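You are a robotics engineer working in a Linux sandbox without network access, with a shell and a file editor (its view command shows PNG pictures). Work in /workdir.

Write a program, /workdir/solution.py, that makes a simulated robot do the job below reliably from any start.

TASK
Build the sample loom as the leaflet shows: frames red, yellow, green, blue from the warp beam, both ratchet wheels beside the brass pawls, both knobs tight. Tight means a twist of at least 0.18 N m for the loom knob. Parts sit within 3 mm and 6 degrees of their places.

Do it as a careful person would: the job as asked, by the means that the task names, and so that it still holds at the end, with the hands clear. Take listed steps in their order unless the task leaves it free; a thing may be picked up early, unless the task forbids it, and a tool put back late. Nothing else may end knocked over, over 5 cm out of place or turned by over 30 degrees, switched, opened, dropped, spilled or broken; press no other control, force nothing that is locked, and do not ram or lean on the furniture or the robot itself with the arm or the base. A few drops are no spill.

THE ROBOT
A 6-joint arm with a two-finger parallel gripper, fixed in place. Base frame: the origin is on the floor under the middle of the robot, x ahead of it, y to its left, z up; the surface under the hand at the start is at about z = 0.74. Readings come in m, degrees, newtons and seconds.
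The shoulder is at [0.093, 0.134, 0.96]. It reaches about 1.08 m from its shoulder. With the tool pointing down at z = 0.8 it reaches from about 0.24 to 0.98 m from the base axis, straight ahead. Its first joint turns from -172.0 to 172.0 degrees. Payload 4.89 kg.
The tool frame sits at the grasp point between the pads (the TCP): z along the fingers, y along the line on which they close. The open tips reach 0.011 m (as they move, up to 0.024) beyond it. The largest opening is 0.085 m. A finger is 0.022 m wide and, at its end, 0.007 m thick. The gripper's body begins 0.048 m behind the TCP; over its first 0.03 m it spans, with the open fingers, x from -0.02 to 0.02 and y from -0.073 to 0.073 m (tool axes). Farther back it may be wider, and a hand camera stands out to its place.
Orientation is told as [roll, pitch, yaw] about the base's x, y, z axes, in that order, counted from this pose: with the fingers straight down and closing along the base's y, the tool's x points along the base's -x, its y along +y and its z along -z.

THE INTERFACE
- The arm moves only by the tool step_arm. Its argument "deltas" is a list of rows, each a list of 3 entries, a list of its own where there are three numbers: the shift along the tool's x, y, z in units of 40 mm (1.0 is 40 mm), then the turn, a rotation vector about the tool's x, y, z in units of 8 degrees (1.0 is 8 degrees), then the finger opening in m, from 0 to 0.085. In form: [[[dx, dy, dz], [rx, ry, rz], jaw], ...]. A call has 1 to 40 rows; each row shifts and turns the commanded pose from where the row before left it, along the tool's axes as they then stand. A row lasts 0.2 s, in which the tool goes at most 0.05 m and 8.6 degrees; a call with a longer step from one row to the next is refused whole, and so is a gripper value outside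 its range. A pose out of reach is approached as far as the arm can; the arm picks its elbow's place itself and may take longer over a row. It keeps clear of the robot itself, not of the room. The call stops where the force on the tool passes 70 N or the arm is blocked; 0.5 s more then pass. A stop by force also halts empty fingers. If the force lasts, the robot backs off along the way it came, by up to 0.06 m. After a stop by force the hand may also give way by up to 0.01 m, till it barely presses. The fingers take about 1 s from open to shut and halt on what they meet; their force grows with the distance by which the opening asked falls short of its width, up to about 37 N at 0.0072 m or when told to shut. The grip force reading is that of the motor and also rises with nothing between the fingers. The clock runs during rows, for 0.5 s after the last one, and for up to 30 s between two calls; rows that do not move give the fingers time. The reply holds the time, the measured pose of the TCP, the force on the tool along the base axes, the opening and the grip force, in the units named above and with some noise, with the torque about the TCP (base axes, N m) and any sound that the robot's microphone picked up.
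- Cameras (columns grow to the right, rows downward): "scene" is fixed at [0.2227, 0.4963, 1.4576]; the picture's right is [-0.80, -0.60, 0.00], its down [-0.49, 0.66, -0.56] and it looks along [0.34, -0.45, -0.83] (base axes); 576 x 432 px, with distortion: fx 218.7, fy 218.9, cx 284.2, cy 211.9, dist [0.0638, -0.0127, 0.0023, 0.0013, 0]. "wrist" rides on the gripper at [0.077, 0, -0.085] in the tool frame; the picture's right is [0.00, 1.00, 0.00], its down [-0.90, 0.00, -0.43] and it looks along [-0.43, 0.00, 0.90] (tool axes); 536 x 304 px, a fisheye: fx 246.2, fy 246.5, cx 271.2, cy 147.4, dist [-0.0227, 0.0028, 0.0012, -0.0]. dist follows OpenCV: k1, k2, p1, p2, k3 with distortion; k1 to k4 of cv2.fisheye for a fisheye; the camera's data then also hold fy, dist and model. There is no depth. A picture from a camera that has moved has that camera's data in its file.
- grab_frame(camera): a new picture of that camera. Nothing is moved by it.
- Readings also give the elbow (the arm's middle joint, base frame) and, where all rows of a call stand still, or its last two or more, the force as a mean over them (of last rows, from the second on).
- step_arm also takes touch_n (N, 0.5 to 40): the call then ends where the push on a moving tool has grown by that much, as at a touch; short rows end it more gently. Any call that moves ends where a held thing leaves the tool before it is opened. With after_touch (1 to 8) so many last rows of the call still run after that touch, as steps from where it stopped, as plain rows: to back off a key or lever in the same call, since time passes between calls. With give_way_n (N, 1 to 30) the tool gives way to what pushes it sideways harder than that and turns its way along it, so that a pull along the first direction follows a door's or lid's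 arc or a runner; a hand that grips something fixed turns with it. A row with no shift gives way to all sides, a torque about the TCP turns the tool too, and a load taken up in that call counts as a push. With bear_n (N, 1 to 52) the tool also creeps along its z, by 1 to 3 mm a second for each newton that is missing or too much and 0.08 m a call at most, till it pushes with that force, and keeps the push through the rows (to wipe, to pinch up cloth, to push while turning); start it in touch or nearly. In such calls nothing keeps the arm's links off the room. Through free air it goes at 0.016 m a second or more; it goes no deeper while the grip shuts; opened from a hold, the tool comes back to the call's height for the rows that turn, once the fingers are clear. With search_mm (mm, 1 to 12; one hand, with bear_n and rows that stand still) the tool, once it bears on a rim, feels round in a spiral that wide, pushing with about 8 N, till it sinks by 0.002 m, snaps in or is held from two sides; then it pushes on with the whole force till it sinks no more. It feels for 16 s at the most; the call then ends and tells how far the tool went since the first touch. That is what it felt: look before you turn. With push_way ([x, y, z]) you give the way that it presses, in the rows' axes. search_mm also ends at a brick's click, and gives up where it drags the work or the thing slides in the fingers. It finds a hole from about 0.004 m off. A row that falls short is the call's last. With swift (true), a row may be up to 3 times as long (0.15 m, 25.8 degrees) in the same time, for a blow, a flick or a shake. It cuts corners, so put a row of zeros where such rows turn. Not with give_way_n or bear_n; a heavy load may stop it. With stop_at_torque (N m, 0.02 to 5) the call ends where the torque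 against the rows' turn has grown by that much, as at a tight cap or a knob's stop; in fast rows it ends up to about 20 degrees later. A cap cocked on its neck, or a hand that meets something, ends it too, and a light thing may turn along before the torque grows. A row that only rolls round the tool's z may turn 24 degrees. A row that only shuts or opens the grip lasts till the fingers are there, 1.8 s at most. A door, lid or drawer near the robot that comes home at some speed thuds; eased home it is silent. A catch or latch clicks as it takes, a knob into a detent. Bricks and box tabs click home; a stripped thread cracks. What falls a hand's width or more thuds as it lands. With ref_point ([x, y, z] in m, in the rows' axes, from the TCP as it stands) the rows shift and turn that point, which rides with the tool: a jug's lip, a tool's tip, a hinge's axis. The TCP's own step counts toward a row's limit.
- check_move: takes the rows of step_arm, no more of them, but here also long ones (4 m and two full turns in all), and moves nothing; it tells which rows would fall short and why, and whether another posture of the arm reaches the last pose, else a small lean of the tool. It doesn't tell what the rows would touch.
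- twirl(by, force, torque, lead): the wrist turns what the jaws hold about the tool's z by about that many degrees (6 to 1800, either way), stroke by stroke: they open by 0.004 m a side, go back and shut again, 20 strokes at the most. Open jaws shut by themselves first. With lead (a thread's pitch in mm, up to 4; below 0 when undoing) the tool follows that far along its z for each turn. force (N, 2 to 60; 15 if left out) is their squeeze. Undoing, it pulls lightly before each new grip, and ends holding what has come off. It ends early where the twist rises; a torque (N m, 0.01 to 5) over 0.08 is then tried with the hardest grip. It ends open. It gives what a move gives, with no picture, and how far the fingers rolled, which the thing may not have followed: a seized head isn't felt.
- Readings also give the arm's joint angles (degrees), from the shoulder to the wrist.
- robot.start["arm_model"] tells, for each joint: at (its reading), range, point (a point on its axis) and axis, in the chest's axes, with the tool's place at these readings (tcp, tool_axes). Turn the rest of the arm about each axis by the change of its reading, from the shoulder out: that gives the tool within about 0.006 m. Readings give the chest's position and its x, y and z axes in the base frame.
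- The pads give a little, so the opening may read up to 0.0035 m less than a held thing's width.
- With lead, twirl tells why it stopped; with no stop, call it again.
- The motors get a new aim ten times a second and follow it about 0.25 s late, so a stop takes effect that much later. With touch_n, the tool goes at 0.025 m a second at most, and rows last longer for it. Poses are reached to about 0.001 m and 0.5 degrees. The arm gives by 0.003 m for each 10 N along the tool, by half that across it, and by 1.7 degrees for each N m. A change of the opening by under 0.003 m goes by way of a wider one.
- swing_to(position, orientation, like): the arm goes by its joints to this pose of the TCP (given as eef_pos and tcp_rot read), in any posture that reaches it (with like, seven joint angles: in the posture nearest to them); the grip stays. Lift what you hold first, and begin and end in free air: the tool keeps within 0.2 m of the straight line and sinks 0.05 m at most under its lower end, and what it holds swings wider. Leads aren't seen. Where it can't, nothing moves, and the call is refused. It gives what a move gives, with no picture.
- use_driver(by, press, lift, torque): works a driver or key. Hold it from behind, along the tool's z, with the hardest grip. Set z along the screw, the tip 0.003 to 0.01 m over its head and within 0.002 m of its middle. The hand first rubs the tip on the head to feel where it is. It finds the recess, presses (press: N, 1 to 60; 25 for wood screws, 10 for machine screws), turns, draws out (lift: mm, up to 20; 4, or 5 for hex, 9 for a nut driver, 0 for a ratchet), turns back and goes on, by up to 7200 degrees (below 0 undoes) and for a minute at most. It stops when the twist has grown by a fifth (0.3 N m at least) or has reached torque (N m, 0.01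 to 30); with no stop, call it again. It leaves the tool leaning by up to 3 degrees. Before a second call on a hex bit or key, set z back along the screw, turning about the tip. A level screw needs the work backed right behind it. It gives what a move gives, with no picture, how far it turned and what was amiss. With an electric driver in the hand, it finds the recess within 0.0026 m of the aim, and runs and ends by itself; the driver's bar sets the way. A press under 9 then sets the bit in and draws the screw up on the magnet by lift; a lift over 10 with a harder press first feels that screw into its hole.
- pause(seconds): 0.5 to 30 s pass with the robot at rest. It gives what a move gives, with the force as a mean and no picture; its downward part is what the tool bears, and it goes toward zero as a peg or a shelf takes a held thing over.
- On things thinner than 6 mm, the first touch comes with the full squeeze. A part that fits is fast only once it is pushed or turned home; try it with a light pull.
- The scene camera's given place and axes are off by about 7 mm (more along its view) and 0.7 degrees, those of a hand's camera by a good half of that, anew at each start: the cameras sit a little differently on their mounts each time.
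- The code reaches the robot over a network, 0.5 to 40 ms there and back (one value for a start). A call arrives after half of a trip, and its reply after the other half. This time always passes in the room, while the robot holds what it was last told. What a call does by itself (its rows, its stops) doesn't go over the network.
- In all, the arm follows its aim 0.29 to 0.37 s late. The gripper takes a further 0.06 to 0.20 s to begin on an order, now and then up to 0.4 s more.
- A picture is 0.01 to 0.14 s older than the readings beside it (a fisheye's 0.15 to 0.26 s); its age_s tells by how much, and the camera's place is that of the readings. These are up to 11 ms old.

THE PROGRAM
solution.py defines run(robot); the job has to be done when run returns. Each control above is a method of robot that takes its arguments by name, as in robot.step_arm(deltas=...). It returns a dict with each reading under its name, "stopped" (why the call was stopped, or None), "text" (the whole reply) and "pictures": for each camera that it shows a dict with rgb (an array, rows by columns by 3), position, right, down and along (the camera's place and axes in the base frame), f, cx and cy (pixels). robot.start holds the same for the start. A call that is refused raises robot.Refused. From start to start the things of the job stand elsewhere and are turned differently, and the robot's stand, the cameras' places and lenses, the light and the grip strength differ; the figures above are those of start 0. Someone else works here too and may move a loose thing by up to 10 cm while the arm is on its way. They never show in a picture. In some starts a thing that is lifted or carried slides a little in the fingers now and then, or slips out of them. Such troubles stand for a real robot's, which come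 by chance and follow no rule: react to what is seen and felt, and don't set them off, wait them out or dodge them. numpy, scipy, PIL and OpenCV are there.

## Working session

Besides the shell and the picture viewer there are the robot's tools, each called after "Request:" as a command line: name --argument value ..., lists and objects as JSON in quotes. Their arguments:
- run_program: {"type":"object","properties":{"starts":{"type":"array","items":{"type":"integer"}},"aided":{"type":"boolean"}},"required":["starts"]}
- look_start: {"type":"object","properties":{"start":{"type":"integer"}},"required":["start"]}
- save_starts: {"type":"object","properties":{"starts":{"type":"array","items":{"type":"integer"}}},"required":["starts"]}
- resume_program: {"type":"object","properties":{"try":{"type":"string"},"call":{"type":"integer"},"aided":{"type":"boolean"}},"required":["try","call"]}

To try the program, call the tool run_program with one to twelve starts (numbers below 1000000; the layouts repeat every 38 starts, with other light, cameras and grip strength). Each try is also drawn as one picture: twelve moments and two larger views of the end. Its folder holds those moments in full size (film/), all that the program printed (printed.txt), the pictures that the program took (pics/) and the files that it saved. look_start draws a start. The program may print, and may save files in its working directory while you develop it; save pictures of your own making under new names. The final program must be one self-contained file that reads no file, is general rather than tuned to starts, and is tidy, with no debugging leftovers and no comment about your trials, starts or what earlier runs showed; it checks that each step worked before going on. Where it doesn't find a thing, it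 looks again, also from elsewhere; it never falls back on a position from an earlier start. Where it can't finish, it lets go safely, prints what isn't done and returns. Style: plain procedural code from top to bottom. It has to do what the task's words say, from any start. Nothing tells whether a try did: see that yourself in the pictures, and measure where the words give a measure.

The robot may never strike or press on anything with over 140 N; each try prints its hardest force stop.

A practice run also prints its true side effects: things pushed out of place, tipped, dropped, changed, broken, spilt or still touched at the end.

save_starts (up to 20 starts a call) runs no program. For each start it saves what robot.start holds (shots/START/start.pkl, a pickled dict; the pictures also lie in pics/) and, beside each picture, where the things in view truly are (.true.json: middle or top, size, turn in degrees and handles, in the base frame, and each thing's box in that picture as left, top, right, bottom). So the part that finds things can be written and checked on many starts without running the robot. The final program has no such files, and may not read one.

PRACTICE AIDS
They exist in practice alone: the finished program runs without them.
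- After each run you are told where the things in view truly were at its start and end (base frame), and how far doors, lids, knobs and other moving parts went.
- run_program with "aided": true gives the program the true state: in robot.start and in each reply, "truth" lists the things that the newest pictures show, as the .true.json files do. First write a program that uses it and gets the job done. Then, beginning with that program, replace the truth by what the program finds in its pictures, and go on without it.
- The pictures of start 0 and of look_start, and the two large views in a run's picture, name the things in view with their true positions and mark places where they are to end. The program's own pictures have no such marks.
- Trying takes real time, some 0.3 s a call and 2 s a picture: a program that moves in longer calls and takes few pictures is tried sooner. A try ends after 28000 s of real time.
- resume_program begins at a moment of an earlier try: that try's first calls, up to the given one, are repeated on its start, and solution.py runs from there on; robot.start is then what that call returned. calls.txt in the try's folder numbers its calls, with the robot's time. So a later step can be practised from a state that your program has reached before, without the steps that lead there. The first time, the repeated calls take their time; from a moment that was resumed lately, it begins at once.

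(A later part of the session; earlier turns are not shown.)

```bash
cd /workdir && ls && cat build.sh && wc -l src/*.py && cat src/a_head.py src/b_models.py src/c_vision.py
```

```text
build.sh
dev
pics
runs
shots
solution.py
src
start0
tab.py
#!/bin/bash
# build.sh [final | extra.py]
cd /workdir
cat src/*.py > solution.py
if [ "$1" != final ]; then
  echo "WRAPPED='pick_up locate put_in let_go travel survey get_bearings tighten set_down look_for_loom drag_clear lay_flat stand_up screw_on final_check'.split()" >> solution.py
  cat dev/z_debug.py >> solution.py
  [ -n "$1" ] && cat "$1" >> solution.py
fi
python3 -c "import ast;ast.parse(open('solution.py').read())" && wc -l solution.py
   70 src/a_head.py
  163 src/b_models.py
  229 src/c_vision.py
  194 src/d_find.py
  201 src/e_motion.py
   94 src/f_survey.py
  229 src/g_pick.py
   92 src/h_place.py
   40 src/k_run.py
 1312 total
"""Builds the sample loom: rollers, heddle frames, reed, reed rail, cross beams, castle board, knobs.

Everything is found with the wrist camera, by fitting the edges of solid models to its pictures.
Poses are 4 x 4 matrices in metres; the models are written in millimetres.
"""
from types import SimpleNamespace

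import cv2
import numpy as np
from scipy.spatial.transform import Rotation

MM = 0.001
DEG = np.pi / 180
TABLE_Z = 0.74
UP = np.array([0.0, 0.0, 1.0])


# ---------------------------------------------------------------- poses

def shift(x=0.0, y=0.0, z=0.0):
    pose = np.eye(4)
    pose[:3, 3] = x, y, z
    return pose


def turn(axis, degrees):
    pose = np.eye(4)
    pose[:3, :3] = Rotation.from_euler(axis, degrees, degrees=True).as_matrix()
    return pose


def twist(six):
    """The pose of a shift followed by a rotation vector."""
    pose = shift(*six[:3])
    pose[:3, :3] = cv2.Rodrigues(np.array(six[3:], float))[0]
    return pose


def raised(pose, height):
    return shift(z=height) @ pose


def untwist(pose):
    return np.r_[pose[:3, 3], Rotation.from_matrix(pose[:3, :3]).as_rotvec()]


def inverse(pose):
    return np.linalg.inv(pose)


def carry(pose, points):
    return np.asarray(points) @ pose[:3, :3].T + pose[:3, 3]


def unit(vectors):
    return vectors / (np.linalg.norm(vectors, axis=-1, keepdims=True) + 1e-12)


def heading(vector):
    return np.degrees(np.arctan2(vector[1], vector[0]))


def wrap(degrees):
    return (degrees + 180) % 360 - 180


def angle_between(a, b):
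    return np.degrees(np.arccos(np.clip(unit(a) @ unit(b), -1, 1)))


# ---------------------------------------------------------------- models

# A colour is log(red / green), log(blue / green) and log(green), each counted from the table's grey:
# first its usual value, then how far it strays. "any" stands for whatever lies behind a thing.
COLOURS = {
    "any": ((0, 0, 0), (99, 99, 99)),
    "wood": ((0.27, -0.33, -0.15), (0.11, 0.15, 0.8)),
    "walnut": ((0.21, -0.07, -0.65), (0.10, 0.11, 0.45)),
    "yarn": ((-0.14, 0.37, -0.7), (0.10, 0.15, 0.5)),
    "red": ((0.70, -0.02, -0.65), (0.22, 0.13, 0.6)),
    "yellow": ((0.16, -0.65, 0.1), (0.11, 0.30, 0.6)),
    "green": ((-0.35, -0.24, -0.25), (0.15, 0.15, 0.6)),
    "blue": ((-0.27, 0.46, -0.5), (0.14, 0.17, 0.6)),
    "black": ((0.03, 0.05, -0.9), (0.07, 0.08, 0.42)),
    "knob": ((0.08, 0.04, -0.8), (0.07, 0.08, 0.5)),
    "brass": ((0.17, -0.45, -0.4), (0.12, 0.25, 0.8)),
    "steel": ((0.03, 0.0, 0.0), (0.15, 0.2, 1.5)),
    "hole": ((0.2, -0.15, -1.2), (0.4, 0.4, 1.2)),
    "paper": ((0.0, 0.03, 0.55), (0.10, 0.12, 0.3)),
    "table": ((0.0, 0.0, -0.05), (0.05, 0.06, 0.45)),
}
COLOUR_NAMES = list(COLOURS)
COLOUR_MEAN = np.array([COLOURS[name][0] for name in COLOUR_NAMES], np.float32)
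COLOUR_SPREAD = np.array([COLOURS[name][1] for name in COLOUR_NAMES], np.float32)


def box(x, y, z, colour, axis=-1):
    """A box between these limits; with an axis, the cylinder along it that fills the box."""
    limits = np.sort(np.array([x, y, z], float), axis=1) * MM
    return SimpleNamespace(low=limits[:, 0], high=limits[:, 1], colour=COLOUR_NAMES.index(colour), axis=axis)


def rod(x, diameter, colour):
    return box(x, (-diameter / 2, diameter / 2), (-diameter / 2, diameter / 2), colour, axis=0)


def peg(x, y, z, diameter, colour):
    return box((x - diameter / 2, x + diameter / 2), (y - diameter / 2, y + diameter / 2), z, colour, axis=2)


def model(solids, spacing):
    """The solids with points along their edges and rims, and the edges' directions there."""
    points, tangents = [], []
    for solid in solids:
        middle, half = (solid.low + solid.high) / 2, (solid.high - solid.low) / 2
        for along in range(3) if solid.axis < 0 else [solid.axis]:
            a, b, c = np.roll(np.eye(3), -along, axis=0)
            if solid.axis < 0:
                count = max(2, round(2 * half[along] / (spacing * MM)))
                steps = (np.arange(count) + 0.5) / count * 2 - 1
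                for corner in (b + c, b - c, c - b, -b - c):
                    points.append(middle + (steps[:, None] * a + corner) * half)
                    tangents.append(np.tile(a, (count, 1)))
            else:
                count = max(12, round(2 * np.pi * (half @ b) / (spacing * MM)))
                angles = np.arange(count)[:, None] * 2 * np.pi / count
                for end in (a, -a):
                    points.append(middle + (end + np.cos(angles) * b + np.sin(angles) * c) * half)
                    tangents.append(np.cos(angles) * c - np.sin(angles) * b)
    low, high = np.min([s.low for s in solids], axis=0), np.max([s.high for s in solids], axis=0)
    return SimpleNamespace(solids=solids, points=np.vstack(points), tangents=np.vstack(tangents),
                           spacing=spacing * MM, low=low, high=high)


def loom_model():
    """x runs from the warp beam to the take-up roller, z up from the table; the pawls are on the -y side."""
    solids = [box((-151, 151), (-82, 82), (0, 17), "wood")]
    ribs = [-61] + [slot + side * 4.6 for slot in (-45, -25, -5, 15) for side in (-1, 1)] + [31]
    for side in (1, -1):
        wall, inner = (side * 66, side * 82), (side * 57.2, side * 66)
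        solids += [box((-151, 151), wall, (17, 39), "wood"), box((-61, 31), wall, (57, 117), "wood"),
                   box((-61, 31), inner, (17, 31), "wood"), box((52, 74), wall, (57, 96.6), "walnut"),
                   peg(-15, side * 74, (117, 136), 5.5, "steel"), peg(63, side * 74, (96.6, 109.5), 5, "steel")]
        solids += [box(x, wall, (39, 57), "wood") for x in ((-151, -105.8), (-94.2, 96.8), (108.4, 151))]
        solids += [box(ribs[i:i + 2], inner, (31, 116), "wood") for i in range(0, 10, 2)]
        for end in (1, -1):
            solids += [box((end * 129.2, end * 151), wall, (57, 81), "wood"),
                       peg(end * 140, side * 74, (81, 93.6), 5, "steel"),
                       box((63 + end * 4.8, 63 + end * 11), inner, (17, 96.6), "walnut")]
    return model(solids, 5)


def roller_model(*winding):
    """x runs along the axle, the ratchet wheel is at -x."""
    return model([*winding, rod((-62, 62), 30, "wood"), rod((-86, 86), 9.5, "steel"), rod((-90, -86), 30, "brass")], 3)


def frame_model(height, colour):
    top = height / 2
    return model([box((-65, 65), (-4, 4), (side * top, side * (top - 12)), colour) for side in (1, -1)]
                 + [box((side * 65, side * 54), (-4, 4), (-top, top), colour) for side in (1, -1)], 2.5)


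def bar_model(width, height, colour):
    holes = [peg(x, 0, (-height / 2 - 0.05, height / 2 + 0.05), 7.4, "hole") for x in (-74, 74)]
    return model([box((-86, 86), (-width / 2, width / 2), (-height / 2, height / 2), colour)] + holes, 2.5)


def part(name, kind, shape, x, z, drop, y=0):
    """x, y and z give the part's place in the loom; it goes down into that place from drop higher up.

    Its rests are the ways in which it can lie, each with the quarter turns that bring it upright.
    """
    body = shape.solids[0]
    half = body.high if kind == "roller" else shape.high
    rests = [(0, np.eye(4))]
    if kind != "roller":
        rests += [(2 if kind == "knob" else 0, turn("x", 180)), (1, turn("y", 90)), (1, turn("y", -90))]
    if kind in ("frame", "bar"):
        rests += [(2, turn("x", 90)), (2, turn("x", -90))]
    return SimpleNamespace(name=name, kind=kind, shape=shape, colour=body.colour, half=half, rests=rests,
                           place=shift(x * MM, y * MM, z * MM) @ turn("z", 90), drop=drop * MM,
                           pose=None, guesses=[], handled=False, done=False)


def spun(item, pose, direction):
    """A round part's pose, turned about its own axis till its y lies nearest to this direction."""
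    x, y, z = direction @ pose[:3, :3]
    if item.kind == "roller":
        return pose @ turn("x", heading([y, z]))
    return pose @ turn("z", heading([y, -x])) if item.kind == "knob" else pose


def stance(item, pose):
    """How the part lies: its quarter turns from upright, its frame turned z upward, and that frame's turn back."""
    pose = spun(item, pose, np.cross(UP, pose[:3, 2 if item.kind == "knob" else 0]))
    turns, rest = max(item.rests, key=lambda option: (pose @ option[1].T)[2, 2] + 0.2 * (option[0] == 0))
    return turns, pose @ rest.T, rest


def half_sizes(item, rest):
    return np.abs(rest[:3, :3]) @ item.half


def parts_list():
    """The parts in the leaflet's order."""
    beam = bar_model(22, 18, "wood")
    knob = model([peg(0, 0, (-4, 9), 27.3, "knob"), peg(0, 0, (-9, -4), 18, "knob"),
                  peg(0, 0, (-9.05, 9.05), 7.4, "hole")], 1.5)
    return [part("warp beam", "roller", roller_model(rod((-50, 50), 41, "yarn")), -100, 44, 18),
            part("take-up roller", "roller", roller_model(), 102.6, 44, 18),
            part("red heddle frame", "frame", frame_model(80, "red"), -45, 71, 86),
            part("yellow heddle frame", "frame", frame_model(80, "yellow"), -25, 71, 86),
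            part("green heddle frame", "frame", frame_model(80, "green"), -5, 71, 86),
            part("blue heddle frame", "frame", frame_model(80, "blue"), 15, 71, 86),
            part("reed", "frame", frame_model(64, "black"), 63, 63, 66),
            part("reed rail", "bar", bar_model(20, 16, "walnut"), 63, 104.6, 13),
            part("back cross beam", "bar", beam, -140, 90, 13),
            part("front cross beam", "bar", beam, 140, 90, 13),
            part("castle board", "bar", bar_model(50, 12, "wood"), -15, 123, 19),
            part("first knob", "knob", knob, -15, 138, 7, y=74),
            part("second knob", "knob", knob, -15, 138, 7, y=-74)]


LOOM = loom_model()
LOOM_BULK = model([box((-153, 153), (-86, 84), (0, 60), "wood")]
                  + [box(x, (side * 56, side * 84), (0, top), "wood") for side in (1, -1)
                     for x, top in (((-63, 33), 118), ((50, 76), 108), ((128, 153), 92), ((-153, -128), 92))], 20)
LEAFLET = model([box((-210, 210), (0, 310), (-3, 0), "paper")], 10)
LEAFLET_SLOPE = 59
BENCH_LENGTH, BENCH_DEPTH = 1.32, 0.78


# ---------------------------------------------------------------- pictures

def tip_reach(gap):
    """How far the finger tips reach beyond the TCP at this opening."""
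    return np.sqrt(0.0571 ** 2 - (gap / 2 - 0.0049) ** 2) - 0.0325


def camera_pose(raw):
    pose = shift(*raw["position"])
    pose[:3, :3] = Rotation.from_matrix(np.stack([raw["right"], raw["down"], raw["along"]], axis=1)).as_matrix()
    return pose


def to_pixels(lens, points):
    """Where points in the camera's frame show in the fisheye picture."""
    radius = np.hypot(points[..., 0], points[..., 1]) + 1e-12
    angle = np.arctan2(radius, points[..., 2])
    square, k = angle * angle, lens.dist
    scale = angle * (1 + square * (k[0] + square * (k[1] + square * (k[2] + square * k[3])))) / radius
    return points[..., :2] * scale[..., None] * lens.focal + lens.centre


def eye(picture):
    """The camera's true pose: the given one, corrected by the calibration of its mount."""
    return picture.given @ picture.lens.correction


def project(picture, points):
    return to_pixels(picture.lens, carry(inverse(eye(picture)), points))


def sample(image, pixels):
    flat = np.ascontiguousarray(pixels.reshape(-1, pixels.shape[-2], 2), np.float32)
    values = cv2.remap(image, flat, None, cv2.INTER_LINEAR)
    return values.reshape(pixels.shape[:-1] + image.shape[2:])


def free_view(lens, gap, shape):
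    """1 where the picture shows the room, 0 on the fingers and outside the lens's circle."""
    free = np.zeros(shape, np.uint8)
    cv2.circle(free, (shape[1] // 2, shape[0] // 2), shape[1] // 2 - 8, 1, -1)
    free[:2] = free[-2:] = 0
    tip, pad = tip_reach(gap), gap / 2
    slices = [(0.011, pad, pad + 0.0075, tip), (0.011, pad, pad + 0.008, tip - 0.03),
              (0.0145, pad, pad + 0.027, tip - 0.034), (0.02, pad, pad + 0.034, tip - 0.05),
              (0.02, 0.0, 0.075, -0.07)]
    hand = np.zeros(shape, np.uint8)
    for side in (1, -1):
        for pair in zip(slices, slices[1:]):
            corners = [(x, side * y, z) for half, inner, outer, z in pair for x in (half, -half) for y in (inner, outer)]
            pixels = to_pixels(lens, carry(inverse(lens.mount @ lens.correction), corners))
            cv2.fillConvexPoly(hand, cv2.convexHull(pixels.round().astype(np.int32)), 1)
    free[cv2.dilate(hand, np.ones((lens.margin, lens.margin), np.uint8)) > 0] = 0
    return free.astype(np.float32)


def table_grey(seen):
    """The commonest of these colours that a grey table may have."""
    few = seen[::25]
    crowd = (np.abs(few[:, None] - few) < [0.03, 0.03, 0.3]).all(axis=2).mean(axis=1)
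    oddness = (((few - [0.03, -0.1, 4.95]) / [0.05, 0.06, 0.25]) ** 2).sum(axis=1) / 2
    grey = few[(np.log(crowd) - oddness).argmax()]
    for _ in range(2):
        grey = np.median(seen[(np.abs(seen - grey) < [0.04, 0.04, 0.6]).all(axis=1)], axis=0)
    return grey


def prepare(lens, raw, gap):
    """A picture with its colours counted from the table's grey."""
    rgb = cv2.GaussianBlur(raw["rgb"].astype(np.float32), (0, 0), 0.6)
    logs = np.log(rgb + 4)
    colours = np.dstack([logs[..., 0] - logs[..., 1], logs[..., 2] - logs[..., 1], logs[..., 1]])
    free = free_view(lens, gap, rgb.shape[:2])
    seen = colours[::3, ::3][free[::3, ::3] > 0]
    if len(lens.greys) < 9:
        lens.greys.append(table_grey(seen))
    grey = np.median(lens.greys, axis=0)
    near = (np.abs(seen - grey) < [0.04, 0.04, 0.6]).all(axis=1)
    if near.mean() > 0.03:
        grey[2] = (grey[2] + np.median(seen[near, 2])) / 2
    given = camera_pose(raw)
    return SimpleNamespace(lens=lens, rgb=rgb, colours=(colours - grey).astype(np.float32), free=free,
                           given=given, tool=given @ inverse(lens.mount))


def likeness(colours, index):
    """From 0 to 1, how much these colours look like the listed colour with this index."""
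    distance = (((colours - COLOUR_MEAN[index]) / COLOUR_SPREAD[index]) ** 2).sum(axis=-1)
    return 1 / (1 + (distance / 2.5) ** 2)


# ---------------------------------------------------------------- fitting models to pictures

def cast(solids, origin, rays):
    """For each ray: the distance to the first solid, its colour and a number for the face that is hit."""
    depth = np.full(len(rays), np.inf)
    colour, face = np.zeros(len(rays), int), np.full(len(rays), -1)
    rays = np.where(np.abs(rays) < 1e-9, 1e-9, rays).T.copy()
    for solid in solids:
        one, other = (solid.low - origin)[:, None] / rays, (solid.high - origin)[:, None] / rays
        enter, leave = np.minimum(one, other), np.maximum(one, other)
        if solid.axis >= 0:
            across = [axis for axis in range(3) if axis != solid.axis]
            offset = (origin - (solid.low + solid.high) / 2)[across]
            radius = (solid.high - solid.low)[across[0]] / 2
            a, b = (rays[across] ** 2).sum(axis=0), offset @ rays[across]
            square = b * b - a * (offset @ offset - radius ** 2)
            root = np.where(square > 0, np.sqrt(np.abs(square)), -1.0)
            enter[across], leave[across] = (-b - root) / a, (-b + root) / a
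        near = enter.max(axis=0)
        hit = (near < leave.min(axis=0)) & (near > 0) & (near < depth)
        depth[hit], colour[hit], face[hit] = near[hit], solid.colour, enter[:, hit].argmax(axis=0)
    return depth, colour, face


def outlines(shape, origin):
    """The model's edge points, with those along which its cylinders turn away from this viewpoint."""
    points, tangents = [shape.points], [shape.tangents]
    for solid in shape.solids:
        if solid.axis >= 0:
            middle, half = (solid.low + solid.high) / 2, (solid.high - solid.low) / 2
            axis, radius = np.eye(3)[solid.axis], half[(solid.axis + 1) % 3]
            outward = (origin - middle) * (1 - axis)
            cosine = radius / (np.linalg.norm(outward) + 1e-9)
            if cosine < 1:
                count = max(2, round(2 * half[solid.axis] / shape.spacing))
                line = middle + ((np.arange(count) + 0.5) / count * 2 - 1)[:, None] * axis * half
                for sine in np.sqrt(1 - cosine ** 2) * np.array([1, -1]):
                    points.append(line + radius * (cosine * unit(outward) + sine * np.cross(axis, unit(outward))))
                    tangents.append(np.tile(axis, (count, 1)))
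    return np.vstack(points), np.vstack(tangents)


def visible_edges(picture, shape, pose, blockers=()):
    """The edge points that this picture should show, with the colours on their two sides."""
    to_camera = inverse(eye(picture)) @ pose
    origin = inverse(to_camera)[:3, 3]
    points, tangents = outlines(shape, origin)
    sight = points - origin
    distance = np.linalg.norm(sight, axis=1)
    across = np.cross(tangents, unit(sight))
    keep = np.linalg.norm(across, axis=1) > 0.3
    keep &= sample(picture.free, to_pixels(picture.lens, carry(to_camera, points))) > 0.99
    points, tangents, sight, distance = points[keep], tangents[keep], sight[keep], distance[keep]
    across = unit(across[keep]) * distance[:, None] / picture.lens.focal[0]
    rays = np.vstack([unit(sight + pixels * across) for pixels in (0, -0.3, 0.3, -2, 2)])
    depth, colour, face = (part.reshape(5, -1) for part in cast(shape.solids, origin, rays))
    depth = np.minimum(depth, 9.0)
    keep = depth[0] > distance - 0.7 * MM
    keep &= (colour[1] != colour[2]) | (face[1] != face[2]) | (np.abs(depth[1] - depth[2]) > 5 * MM)
    for near, far in ((1, 3), (2, 4)):
        keep &= (colour[near] == colour[far]) & (face[near] == face[far])
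    for other, other_pose in blockers:
        change = inverse(other_pose) @ pose
        blocked = cast(other.solids, carry(change, origin), rays @ change[:3, :3].T)[0].reshape(5, -1)
        keep &= (blocked > distance - 2 * MM).all(axis=0)
    return SimpleNamespace(points=points[keep], tangents=tangents[keep], across=across[keep], sides=colour[1:3, keep])


def match_edges(picture, edges, pose, reach):
    """Looks across each edge point, up to reach pixels far, for the step in colour that suits it."""
    to_camera = inverse(eye(picture)) @ pose
    pixels, ahead, aside = (to_pixels(picture.lens, carry(to_camera, edges.points + step))
                            for step in (0, edges.tangents * 1e-4, edges.across))
    along = unit(ahead - pixels)
    normal = along[:, ::-1] * [1, -1]
    normal *= np.sign(((aside - pixels) * normal).sum(axis=1))[:, None]
    steps = np.arange(-2 * reach - 5, 2 * reach + 6) / 2
    line = pixels[:, None] + steps[None, :, None] * normal[:, None]
    rgb, colours = (sum(sample(image, line + k * along[:, None]) for k in (-1, 0, 1)) / 3
                    for image in (picture.rgb, picture.colours))
    free = sample(picture.free, line) > 0.99
    slope = np.linalg.norm(rgb[:, 2:] - rgb[:, :-2], axis=2)
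    left, here, right = slope[:, 3:-5], slope[:, 4:-4], slope[:, 5:-3]
    contrast = np.linalg.norm((colours[:, 8:-2] - colours[:, 2:-8]) * [2.5, 2.5, 1], axis=2)
    score = contrast / (contrast + 0.25) * ((here >= left) & (here > right) & free[:, 10:] & free[:, :-10])
    first, second = edges.sides[0][:, None], edges.sides[1][:, None]
    before, after = colours[:, :-10], colours[:, 10:]
    score *= (0.1 + 0.9 * likeness(before, first)) * (0.1 + 0.9 * likeness(after, second))
    score *= 1 - 0.5 * np.where(first == 0, likeness(before, second), np.where(second == 0, likeness(after, first), 0))
    best = (score / (1 + (steps[5:-5] / reach) ** 2)).argmax(axis=1)
    left, here, right, score = (values[np.arange(len(best)), best] for values in (left, here, right, score))
    offset = steps[5:-5][best] + np.clip(0.25 * (right - left) / (2 * here - left - right + 1e-6), -0.5, 0.5)
    return SimpleNamespace(points=edges.points, normal=normal, offset=offset, score=score,
                           target=((pixels * normal).sum(axis=1) + offset))


def misfit(lens, to_camera, match):
    return (to_pixels(lens, carry(to_camera, match.points)) * match.normal).sum(axis=1) - match.target


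def fit(pictures, shape, pose, sigma, reaches, blockers=(), mount_sigma=None):
    """Moves the pose till the model's edges lie on those in the pictures.

    sigma is how far the pose may be from the given one, in mm and degrees along the model's own axes.
    With mount_sigma the camera's mount is calibrated too. Returns the pose and, from 0 to 1, how well
    the pictures bear it out.
    """
    lens, first = pictures[0].lens, pose
    sigma = np.r_[sigma, mount_sigma] if mount_sigma else np.array(sigma)
    sigma = sigma * np.resize([MM] * 3 + [DEG] * 3, len(sigma))
    nudges = [twist(step) for step in np.eye(6) * 1e-5]
    quality = 0.0
    for reach in reaches:
        views = [(picture, visible_edges(picture, shape, pose, blockers)) for picture in pictures]
        views = [(picture, match_edges(picture, edges, pose, reach)) for picture, edges in views if len(edges.points)]
        scores = np.concatenate([[]] + [match.score for _, match in views])
        if len(scores) < 8:
            return pose, 0.0
        for scale in np.array([0.6, 0.35, 0.2, 0.2]) * max(reach, 2.5):
            errors, slopes = [], []
            for picture, match in views:
                to_camera = inverse(eye(picture)) @ pose
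                moved = [to_camera @ nudge for nudge in nudges]
                moved += [inverse(nudge) @ to_camera for nudge in nudges if mount_sigma]
                errors.append(misfit(lens, to_camera, match))
                slopes.append(np.stack([misfit(lens, other, match) - errors[-1] for other in moved], axis=1) / 1e-5)
            errors, slopes = np.concatenate(errors), np.vstack(slopes)
            weights = scores / (1 + (errors / scale) ** 2) ** 2 / scale ** 2 * 0.5
            away = np.r_[untwist(inverse(first) @ pose), untwist(lens.correction)][:len(sigma)]
            step = -np.linalg.solve(slopes.T @ (slopes * weights[:, None]) + np.diag(sigma ** -2),
                                    slopes.T @ (errors * weights) + away / sigma ** 2)
            pose = pose @ twist(step[:6])
            if mount_sigma:
                lens.correction = lens.correction @ twist(step[6:])
        quality = np.mean(np.minimum(scores / 0.4, 1) / (1 + (errors / 0.9) ** 4))
    return pose, float(quality)
```

```bash
cd /workdir && cat src/d_find.py src/e_motion.py
```

```text
# ---------------------------------------------------------------- finding things

FLAT = (20, 20, 0.02, 0.01, 0.01, 10)
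LOOSE = (15, 15, 10, 12, 12, 12)
MAP_CELL = 0.004
SCATTER = np.random.default_rng(0).uniform(-0.8, 0.8, (60, 3))


def grid_points(frame, size, cell):
    """The world points of a grid in the frame's x-y plane, around its origin."""
    x, y = np.meshgrid(*[(np.arange(round(side / cell)) - round(side / cell) // 2) * cell for side in size])
    return carry(frame, np.dstack([x, y, 0 * x]))


def open_view(picture, blockers):
    """1 where neither the fingers nor these things hide the room."""
    free = picture.free.copy()
    for shape, pose in blockers:
        for solid in shape.solids:
            inside = ((shape.points > solid.low - 1e-6) & (shape.points < solid.high + 1e-6)).all(axis=1)
            seen = carry(inverse(eye(picture)) @ pose, shape.points[inside])
            seen = seen[unit(seen)[:, 2] > 0.2]
            if len(seen) > 2:
                cv2.fillConvexPoly(free, cv2.convexHull(to_pixels(picture.lens, seen).round().astype(np.int32)), 0)
    return free


def top_view(pictures, images, points, blockers=()):
    """The images, one for each picture, laid on these points and averaged; close views count most."""
    total, weights = 0, 0
    for picture, image in zip(pictures, images):
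        pixels = project(picture, points)
        sight = eye(picture)[:3, 3] - points
        weight = sample(open_view(picture, blockers), pixels) * (0.3 / np.linalg.norm(sight, axis=-1)) ** 5
        total, weights = total + weight * sample(image, pixels), weights + weight
    return (total / (weights + 1e-9)).astype(np.float32), weights > 1e-4


def likely_poses(pictures, colour, size, frame, span, cell, count, blockers=(), rim=0.008):
    """The poses in the frame's level plane at which a patch of this colour and size stands out best."""
    points = grid_points(frame, span, cell)
    like, _ = top_view(pictures, [likeness(picture.colours, colour) for picture in pictures], points, blockers)
    half = int((np.hypot(size[0], size[1]) / 2 + rim) / cell) + 1
    y, x = np.mgrid[-half:half + 1, -half:half + 1] * cell
    best, best_yaw = np.full(like.shape, -1.0), np.zeros(like.shape)
    for yaw in np.arange(0, 180, 3.0) if size[0] != size[1] else [0.0]:
        u, v = x * np.cos(yaw * DEG) + y * np.sin(yaw * DEG), y * np.cos(yaw * DEG) - x * np.sin(yaw * DEG)
        outside = np.maximum(np.abs(u) - size[0] / 2, np.abs(v) - size[1] / 2)
        if size[0] == size[1]:
            outside = np.hypot(u, v) - size[0] / 2
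        inner, ring = outside < 0, (outside > cell / 2) & (outside < rim + cell / 2)
        score = cv2.filter2D(like, -1, (inner / inner.sum() - ring / ring.sum()).astype(np.float32),
                             borderType=cv2.BORDER_REPLICATE)
        best_yaw[score > best] = yaw
        best = np.maximum(best, score)
    poses = []
    while len(poses) < count and best.max() > 0.08:
        row, column = np.unravel_index(best.argmax(), best.shape)
        poses.append(shift(*points[row, column]) @ turn("z", heading(frame[:3, 0]) + best_yaw[row, column]))
        x, y, _ = np.moveaxis(carry(inverse(poses[-1]), points), -1, 0)
        best[(np.abs(x) < max(size[0] / 3, 0.02)) & (np.abs(y) < max(size[1] / 2, 0.012))] = -1
    return poses


def best_fit(pictures, shape, poses, sigma, reaches, blockers=()):
    fits = [fit(pictures, shape, pose, sigma, reaches, blockers) for pose in poses]
    return max(fits, key=lambda result: result[1], default=(None, 0.0))


def find_loom(pictures, middle, span, blockers=()):
    """The loom's pose and how well the pictures bear it out."""
    spots = likely_poses(pictures, COLOUR_NAMES.index("wood"), (0.31, 0.175), shift(*middle[:2], TABLE_Z + 0.05),
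                         (span, span), 0.006, 2, rim=0.03)
    poses = [spot @ shift(z=-0.05) @ turn("z", flip + off) for spot in spots for flip in (0, 180) for off in (-7, 7)]
    return best_fit(pictures, LOOM, poses, (40, 40, 0.02, 0.01, 0.01, 20), (20, 14, 10, 6, 3), blockers)


def find_bench(pictures, middle):
    """The bench's frame: origin in the middle of its front edge, y towards its back."""
    images = [likeness(picture.colours, COLOUR_NAMES.index("table")) for picture in pictures]
    cell, best = 0.004, (-1, None)
    frame = shift(middle[0], middle[1], TABLE_Z) @ turn("z", heading(middle) - 90)
    like, seen = top_view(pictures, images, grid_points(frame, (1.6, 1.6), cell))
    for yaw in np.arange(-60, 60, 0.5):
        spin = cv2.getRotationMatrix2D((200, 200), yaw, 1)
        rows, known = (cv2.warpAffine(image, spin, (400, 400))[80:200] for image in (like, seen.astype(np.float32)))
        step = ((rows[3:] - rows[:-3]) * known[3:] * known[:-3]).sum(axis=1)
        if step.max() > best[0]:
            best = step.max(), frame @ turn("z", yaw) @ shift(y=(step.argmax() + 81.5 - 200) * cell)
    frame = best[1]
    points = grid_points(frame @ shift(y=0.25), (2.4, 0.46), cell)
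    slopes = []
    for picture in pictures:
        pixels = project(picture, points)
        light, free = sample(picture.colours[..., 2].copy(), pixels), sample(picture.free, pixels)
        weight = (free[:, 3:] * free[:, :-3] > 0.99) / np.linalg.norm(eye(picture)[:3, 3] - points, axis=-1)[:, 3:] ** 4
        slopes.append((np.clip(light[:, 3:] - light[:, :-3], -0.3, 0.3) * weight, weight))
    slope = np.median(sum(s for s, _ in slopes) / (sum(w for _, w in slopes) + 1e-9), axis=0)
    apart = round(BENCH_LENGTH / cell)
    start = (slope[:-apart] - slope[apart:]).argmax()
    return frame @ shift((start + 1.5 - points.shape[1] // 2) * cell + BENCH_LENGTH / 2)


def find_leaflet(pictures, bench, blockers):
    """The pose of the leaflet's sheet, or None."""
    x, y = np.meshgrid(np.linspace(-0.2, 0.2, 9), (0.008, 0.05, 0.1))
    inner = np.c_[x.ravel(), y.ravel(), 0 * x.ravel()]
    outer = np.array([(x, -0.015, 0) for x in np.linspace(-0.2, 0.2, 9)]
                     + [(x, y, 0) for x in (-0.23, 0.23) for y in (0.01, 0.05, 0.1)])
    marks = carry(turn("x", LEAFLET_SLOPE), np.vstack([inner, outer]))
    feet = grid_points(bench @ shift(y=0.5), (0.9, 0.4), 0.012).reshape(-1, 1, 3)
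    images = [np.clip(picture.colours[..., 2], 0, 0.6) for picture in pictures]
    best = -1, None
    for yaw in np.arange(-30, 31, 4):
        spin = (bench @ turn("z", yaw))[:3, :3]
        light, _ = top_view(pictures, images, feet + marks @ spin.T)
        score = light[:, :len(inner)].mean(axis=1) - light[:, len(inner):].mean(axis=1)
        if score.max() > best[0]:
            best = score.max(), shift(*feet[score.argmax(), 0] - bench[:3, 3]) @ bench @ turn("z", yaw)
    pose, quality = fit(pictures, LEAFLET, best[1] @ turn("x", LEAFLET_SLOPE), (15, 8, 15, 1, 3, 3), (12, 8, 4), blockers)
    return pose if quality > 0.15 else None


def map_bare_table(pictures, bench):
    """A map of the bench: its points, and for each how far around it the table is bare."""
    points = grid_points(bench @ shift(y=BENCH_DEPTH / 2), (BENCH_LENGTH, BENCH_DEPTH), MAP_CELL)
    like, seen = top_view(pictures, [likeness(p.colours, COLOUR_NAMES.index("table")) for p in pictures], points)
    bare = np.pad((cv2.medianBlur(like, 5) > 0.5) & seen, 1).astype(np.uint8)
    return points, cv2.distanceTransform(bare, cv2.DIST_L2, 5)[1:-1, 1:-1] * MAP_CELL


def surface_match(pictures, shape, pose, blockers):
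    """From 0 to 1, how well the pictures show the model's main colour where it stands."""
    values = []
    for picture in pictures:
        origin = carry(inverse(pose), eye(picture)[:3, 3])
        rays = unit(np.vstack([(s.low + s.high + (s.high - s.low) * SCATTER) / 2 for s in shape.solids]) - origin)
        depth, colour, _ = cast(shape.solids, origin, rays)
        keep = np.isfinite(depth) & (colour == shape.solids[0].colour)
        if keep.any():
            pixels = project(picture, carry(pose, origin + rays[keep] * depth[keep, None]))
            like = likeness(sample(picture.colours, pixels), colour[keep])
            values.append(like[sample(open_view(picture, blockers), pixels) > 0.99])
    values = np.concatenate([[]] + values)
    return float(values.mean()) if len(values) > 5 else 0.0


def clearest(pictures, point, count, blockers):
    """The nearest pictures that show this point."""
    showing = [p for p in pictures if sample(open_view(p, blockers), project(p, [point]))[0] > 0.99]
    return sorted(showing, key=lambda picture: np.linalg.norm(eye(picture)[:3, 3] - point))[:count]


def judge(pictures, item, pose, reaches, blockers):
    """The part's pose fitted from this one, and how well its edges and colours show there.

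    A slight lean is hard to see, so the part counts as level unless a lean fits clearly better.
    """
    pose, quality = fit(pictures, item.shape, pose, LOOSE, reaches, blockers)
    _, frame, rest = stance(item, pose)
    long = half_sizes(item, rest)[0] > 0.045
    along = frame[:3, 0] * [1, 1, long]
    level = shift(*frame[:3, 3]) @ turn("z", heading(along)) @ turn("y", angle_between(along, UP) - 90)
    if item.kind != "roller" and angle_between(level[:3, 2], frame[:3, 2]) < 15:
        sigma = np.r_[LOOSE[:3], np.array([0.05, 12 if long else 0.05, 12]) @ np.abs(rest[:3, :3])]
        other = fit(pictures, item.shape, level @ rest, sigma, reaches[-3:], blockers)
        pose, quality = other if other[1] > quality - 0.05 else (pose, quality)
    turns, frame, rest = stance(item, pose)
    pose = frame @ rest if turns else frame
    return pose, quality * np.sqrt(surface_match(pictures, item.shape, pose, blockers))


def find_part(pictures, item, bench, blockers, around=None):
    """The poses at which the pictures may show this part, each with its quality, the best first.

    The search covers the bench, or its piece around a point. A part that was handled may have fallen over.
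    """
    low, high = np.array([-BENCH_LENGTH / 2, -0.02]), np.array([BENCH_LENGTH / 2, BENCH_DEPTH])
    if around is not None:
        middle = np.clip(carry(inverse(bench), around)[:2], low, high)
        low, high = np.maximum(low, middle - 0.22), np.minimum(high, middle + 0.22)
    results = []
    for _, rest in item.rests[:1] + item.rests[4:5] * item.handled:
        half = half_sizes(item, rest)
        rise = 0 if item.kind == "roller" else half[2]
        height = (0.026 if item.kind == "roller" else 0.013 if half[2] > 0.03 else 0.006) + 2 * rise
        for spot in likely_poses(pictures, item.colour, 2 * half, bench @ shift(*(low + high) / 2, height), high - low,
                                 0.0025, 7 if around is None else 4, blockers):
            near = clearest(pictures, spot[:3, 3], 3, blockers)
            results += [judge(near, item, raised(spot, -rise) @ turn("z", flip) @ rest, (8, 5, 3, 2), blockers)
                        for flip in ((0, 180) if item.kind == "roller" else (0,)) if near]
    return sorted(results, key=lambda result: -result[1])


# ---------------------------------------------------------------- room for the arm

DOWN = turn("y", 180)
OPEN = 0.085
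LONGEST_STRETCH = 0.808
WRIST_RANGE = 168
TABLE = model([box((-2000, 2000), (-2000, 2000), (-500, 0), "table")], 2000)
WALLS = model([box((side * 665, side * 2000), (-2000, 2000), (-500, 2000), "any") for side in (1, -1)], 2000)
NO_LOAD = np.zeros((0, 3))
BUMP = model([box((-12, 12), (-5, 5), (-30, 0), "any")], 20)


class Setback(Exception):
    """A step did not work; the text says how."""


def arm_for(job, tools):
    """For each tool pose: the first and last joint angles and the three corners of the wrist."""
    wrist = tools[:, :3, 3] - 0.242 * tools[:, :3, 2]
    x, y = (wrist - job.shoulder)[:, :2].T
    first = np.arctan2(y, x) - np.arcsin(0.134 / np.maximum(np.hypot(x, y), 0.134))
    side = np.c_[-np.sin(first), np.cos(first), 0 * first]
    back = unit(np.cross(side, tools[:, :3, 2]))
    last = np.arctan2(-(back * tools[:, :3, 1]).sum(axis=1), (back * tools[:, :3, 0]).sum(axis=1))
    corners = np.stack([wrist, wrist + 0.1 * back, wrist + 0.1 * back - 0.134 * side], axis=1)
    return first / DEG, last / DEG, corners


def hand_balls(gap):
    """Balls (x, y, z, radius) in the tool's frame that cover the hand and its camera, with some air."""
    tip, pad = tip_reach(gap), gap / 2
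    balls = [(0, 0, z, 0.046) for z in np.arange(-0.095, -0.25, -0.025)]
    balls += [(0.085, y, -0.1, 0.03) for y in (-0.008, 0.008)] + [(0.05, 0, -0.11, 0.028), (-0.04, 0, -0.11, 0.022)]
    for side in (1, -1):
        balls += [(x, side * (pad + 0.0036), tip - back, 0.0036)
                  for x in (-0.0075, 0, 0.0075) for back in (0.0036, 0.011, 0.019, 0.027)]
        for x in (-0.005, 0.005):
            balls += [(x, side * (pad + 0.014), tip - 0.046, 0.015), (x, side * (0.04 + 0.2 * gap), -0.06, 0.019),
                      (x, side * 0.015, -0.068, 0.02)]
    return np.array(balls)


def assembly(job, but=None):
    """The shapes and poses of the loom and of the parts that are in it."""
    return [(LOOM, job.loom)] + [(item.shape, job.loom @ item.place) for item in job.parts
                                 if item.done and item is not but]


def obstacles(job, but):
    """The shapes and poses of all that the arm is known to have around it."""
    things = [(TABLE, shift(z=TABLE_Z)), (WALLS, job.bench), (LEAFLET, job.leaflet)] + assembly(job) + job.bumps
    things += [(item.shape, item.pose) for item in job.parts if not (item.done or item is but or item is job.held)]
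    return [(shape, pose) for shape, pose in things if pose is not None]


def hand_and_load(tools, gap, load):
    """The centres and radii of balls that cover the hand, and these points of its load, at each tool pose."""
    balls = np.vstack([hand_balls(gap), np.c_[load, np.zeros(len(load))]])
    return np.einsum("nij,bj->nbi", tools[:, :3, :3], balls[:, :3]) + tools[:, None, :3, 3], balls[:, 3]


def clearance(job, tools, gap, but=None, load=NO_LOAD):
    """For each tool pose, the least distance from the arm, and its load, to anything; -1 out of reach."""
    tools = np.asarray(tools)
    _, last, corners = arm_for(job, tools)
    centres, radii = hand_and_load(tools, gap, load)
    centres, radii = np.concatenate([centres, corners], axis=1), np.r_[radii, [0.075] * 3]
    least = np.full(centres.shape[:2], 0.05)
    for shape, pose in obstacles(job, but):
        points = carry(inverse(pose), centres)
        near = (np.maximum(shape.low - points, points - shape.high).max(axis=2) - radii) < least
        points, radius = points[near], np.broadcast_to(radii, near.shape)[near]
        for solid in shape.solids if near.any() else ():
            offset, half = np.abs(points - (solid.low + solid.high) / 2), (solid.high - solid.low) / 2
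            beyond = offset - half
            if solid.axis >= 0:
                radial = np.linalg.norm(np.delete(offset, solid.axis, axis=1), axis=1)
                beyond = np.c_[beyond[:, solid.axis], radial - half[solid.axis - 1]]
            distance = np.linalg.norm(np.maximum(beyond, 0), axis=1) + np.minimum(beyond.max(axis=1), 0)
            least[near] = np.minimum(least[near], distance - radius)
    stretch = np.linalg.norm(corners[:, 2] - job.shoulder, axis=1)
    return np.where((stretch < LONGEST_STRETCH) & (stretch > 0.25) & (np.abs(last) < WRIST_RANGE), least.min(axis=1), -1)


# ---------------------------------------------------------------- moving

def take_reading(job, reading):
    job.reading, job.gap = reading, reading["finger_gap"]
    job.tool = shift(*reading["eef_pos"]) @ turn("xyz", reading["tcp_rot"]) @ DOWN


def lean_and_yaw(tool):
    """The tool's orientation as a turn about the vertical followed by a lean."""
    lean = unit(np.cross(tool[:3, 2], UP)) * angle_between(-UP, tool[:3, 2]) * DEG
    return lean, heading(-(twist(np.r_[0, 0, 0, -lean]) @ tool)[:3, 0])


def line(job, start, goal, step):
    """The poses after start on a straight way to goal; the hand turns the way that the wrist allows."""
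    (lean, yaw), (last_lean, last_yaw) = lean_and_yaw(start), lean_and_yaw(goal)
    first, last, _ = arm_for(job, np.array([start, goal]))
    spin = wrap(last_yaw - yaw)
    spin += 360 * round((first[1] - first[0] - last[1] + last[0] - spin) / 360)
    way = goal[:3, 3] - start[:3, 3]
    count = int(max(np.linalg.norm(way) / step, (abs(spin) + np.linalg.norm(last_lean - lean) / DEG) / 8)) + 1
    return [twist(np.r_[start[:3, 3] + share * way, lean + share * (last_lean - lean)]) @ turn("z", yaw + share * spin)
            @ DOWN for share in np.arange(1, count + 1) / count]


def follow(job, poses, **options):
    """Moves through the poses and tells whether it got through with no stop.

    The joints stick a little, so the aim is drawn part of the way to where the tool truly is.
    """
    poses = poses + poses[-1:]
    for first in range(0, len(poses), 40):
        batch = poses[first:first + 40]
        steps = [untwist(inverse(a) @ b) for a, b in zip([job.aim] + batch, batch)]
        rows = [[(step[:3] / 0.04).tolist(), (step[3:] / (8 * DEG)).tolist(), job.jaw] for step in steps]
        take_reading(job, job.robot.step_arm(deltas=rows, **options))
        lag = untwist(inverse(batch[-1]) @ job.tool)
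        job.aim = job.tool if job.reading["stopped"] else batch[-1] @ twist(lag * 0.25)
        if job.held and job.gap < job.width - 0.006:
            job.held.pose, job.held = None, None
            raise Setback("it slipped out of the fingers")
        if job.reading["stopped"]:
            return False
    return True


def move(job, goal, step=0.02, **options):
    return follow(job, line(job, job.aim, goal, step), **options)


def feel_towards(job, goal, step, force):
    """Goes to the goal unless it meets this force twice at one spot."""
    before = None
    while not move(job, goal, step, touch_n=force):
        if before is not None and np.linalg.norm(job.tool[:3, 3] - before) < 1.2 * MM:
            return False
        before = job.tool[:3, 3]
    return True


def set_jaw(job, opening):
    job.jaw = float(np.clip(opening, 0, OPEN))
    take_reading(job, job.robot.step_arm(deltas=[[[0, 0, 0], [0, 0, 0], job.jaw]]))


def load_points(job):
    """Points of the held part, in the tool's frame."""
    return carry(job.grip, job.held.shape.points[::7]) if job.held else NO_LOAD


def travel(job, goal):
    """Goes to the goal by the lowest way that is clear: up and towards the robot, across, and down."""
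    routes = [[goal]]
    for height in (0.92, 0.96, 1.0, 1.05, 1.1):
        for pull in (0, 0.06, 0.15):
            tops = [shift(*pull * unit(job.shoulder - end[:3, 3]) * [1, 1, 0] + UP * max(height - end[2, 3], 0)) @ end
                    for end in (job.tool, goal)]
            routes.append(tops + [goal])
    gap, load = job.width if job.held else job.jaw, load_points(job)
    ends = clearance(job, [job.tool, goal], gap, load=load)
    best = -1, None
    for route in routes:
        poses = [pose for a, b in zip([job.tool] + route, route) for pose in line(job, a, b, 0.012)]
        places = np.array([pose[:3, 3] for pose in poses])
        wanted = np.minimum(0.03, np.minimum(*[room - 0.002 + 0.3 * np.linalg.norm(places - end[:3, 3], axis=1)
                                               for room, end in zip(ends, (job.tool, goal))]))
        spare = (clearance(job, poses, gap, load=load) - wanted).min()
        if spare > best[0]:
            best = spare, route
        if spare >= 0:
            break
    if best[0] < -0.015:
        raise Setback("there is no clear way")
    poses, start = [], job.aim
    for corner in best[1]:
        poses += line(job, start, corner, 0.03 if job.held else 0.04) + [corner]
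        start = corner
    if not follow(job, poses):
        raise Setback("the arm was stopped on its way: " + job.reading["stopped"])


def settle(job, goal, point, tolerance):
    """Goes to the goal, then shifts the hand till this point of the tool's frame is right across the fingers."""
    move(job, goal, 0.008)
    for _ in range(3):
        miss = carry(goal, point) - carry(job.tool, point)
        miss -= goal[:3, 2] * (miss @ goal[:3, 2])
        if np.linalg.norm(miss) < tolerance:
            break
        move(job, shift(*miss * 0.8) @ job.aim)


def photo(job):
    raw = job.robot.grab_frame(camera="wrist")["pictures"]["wrist"]
    return prepare(job.lens, raw, job.gap)
```

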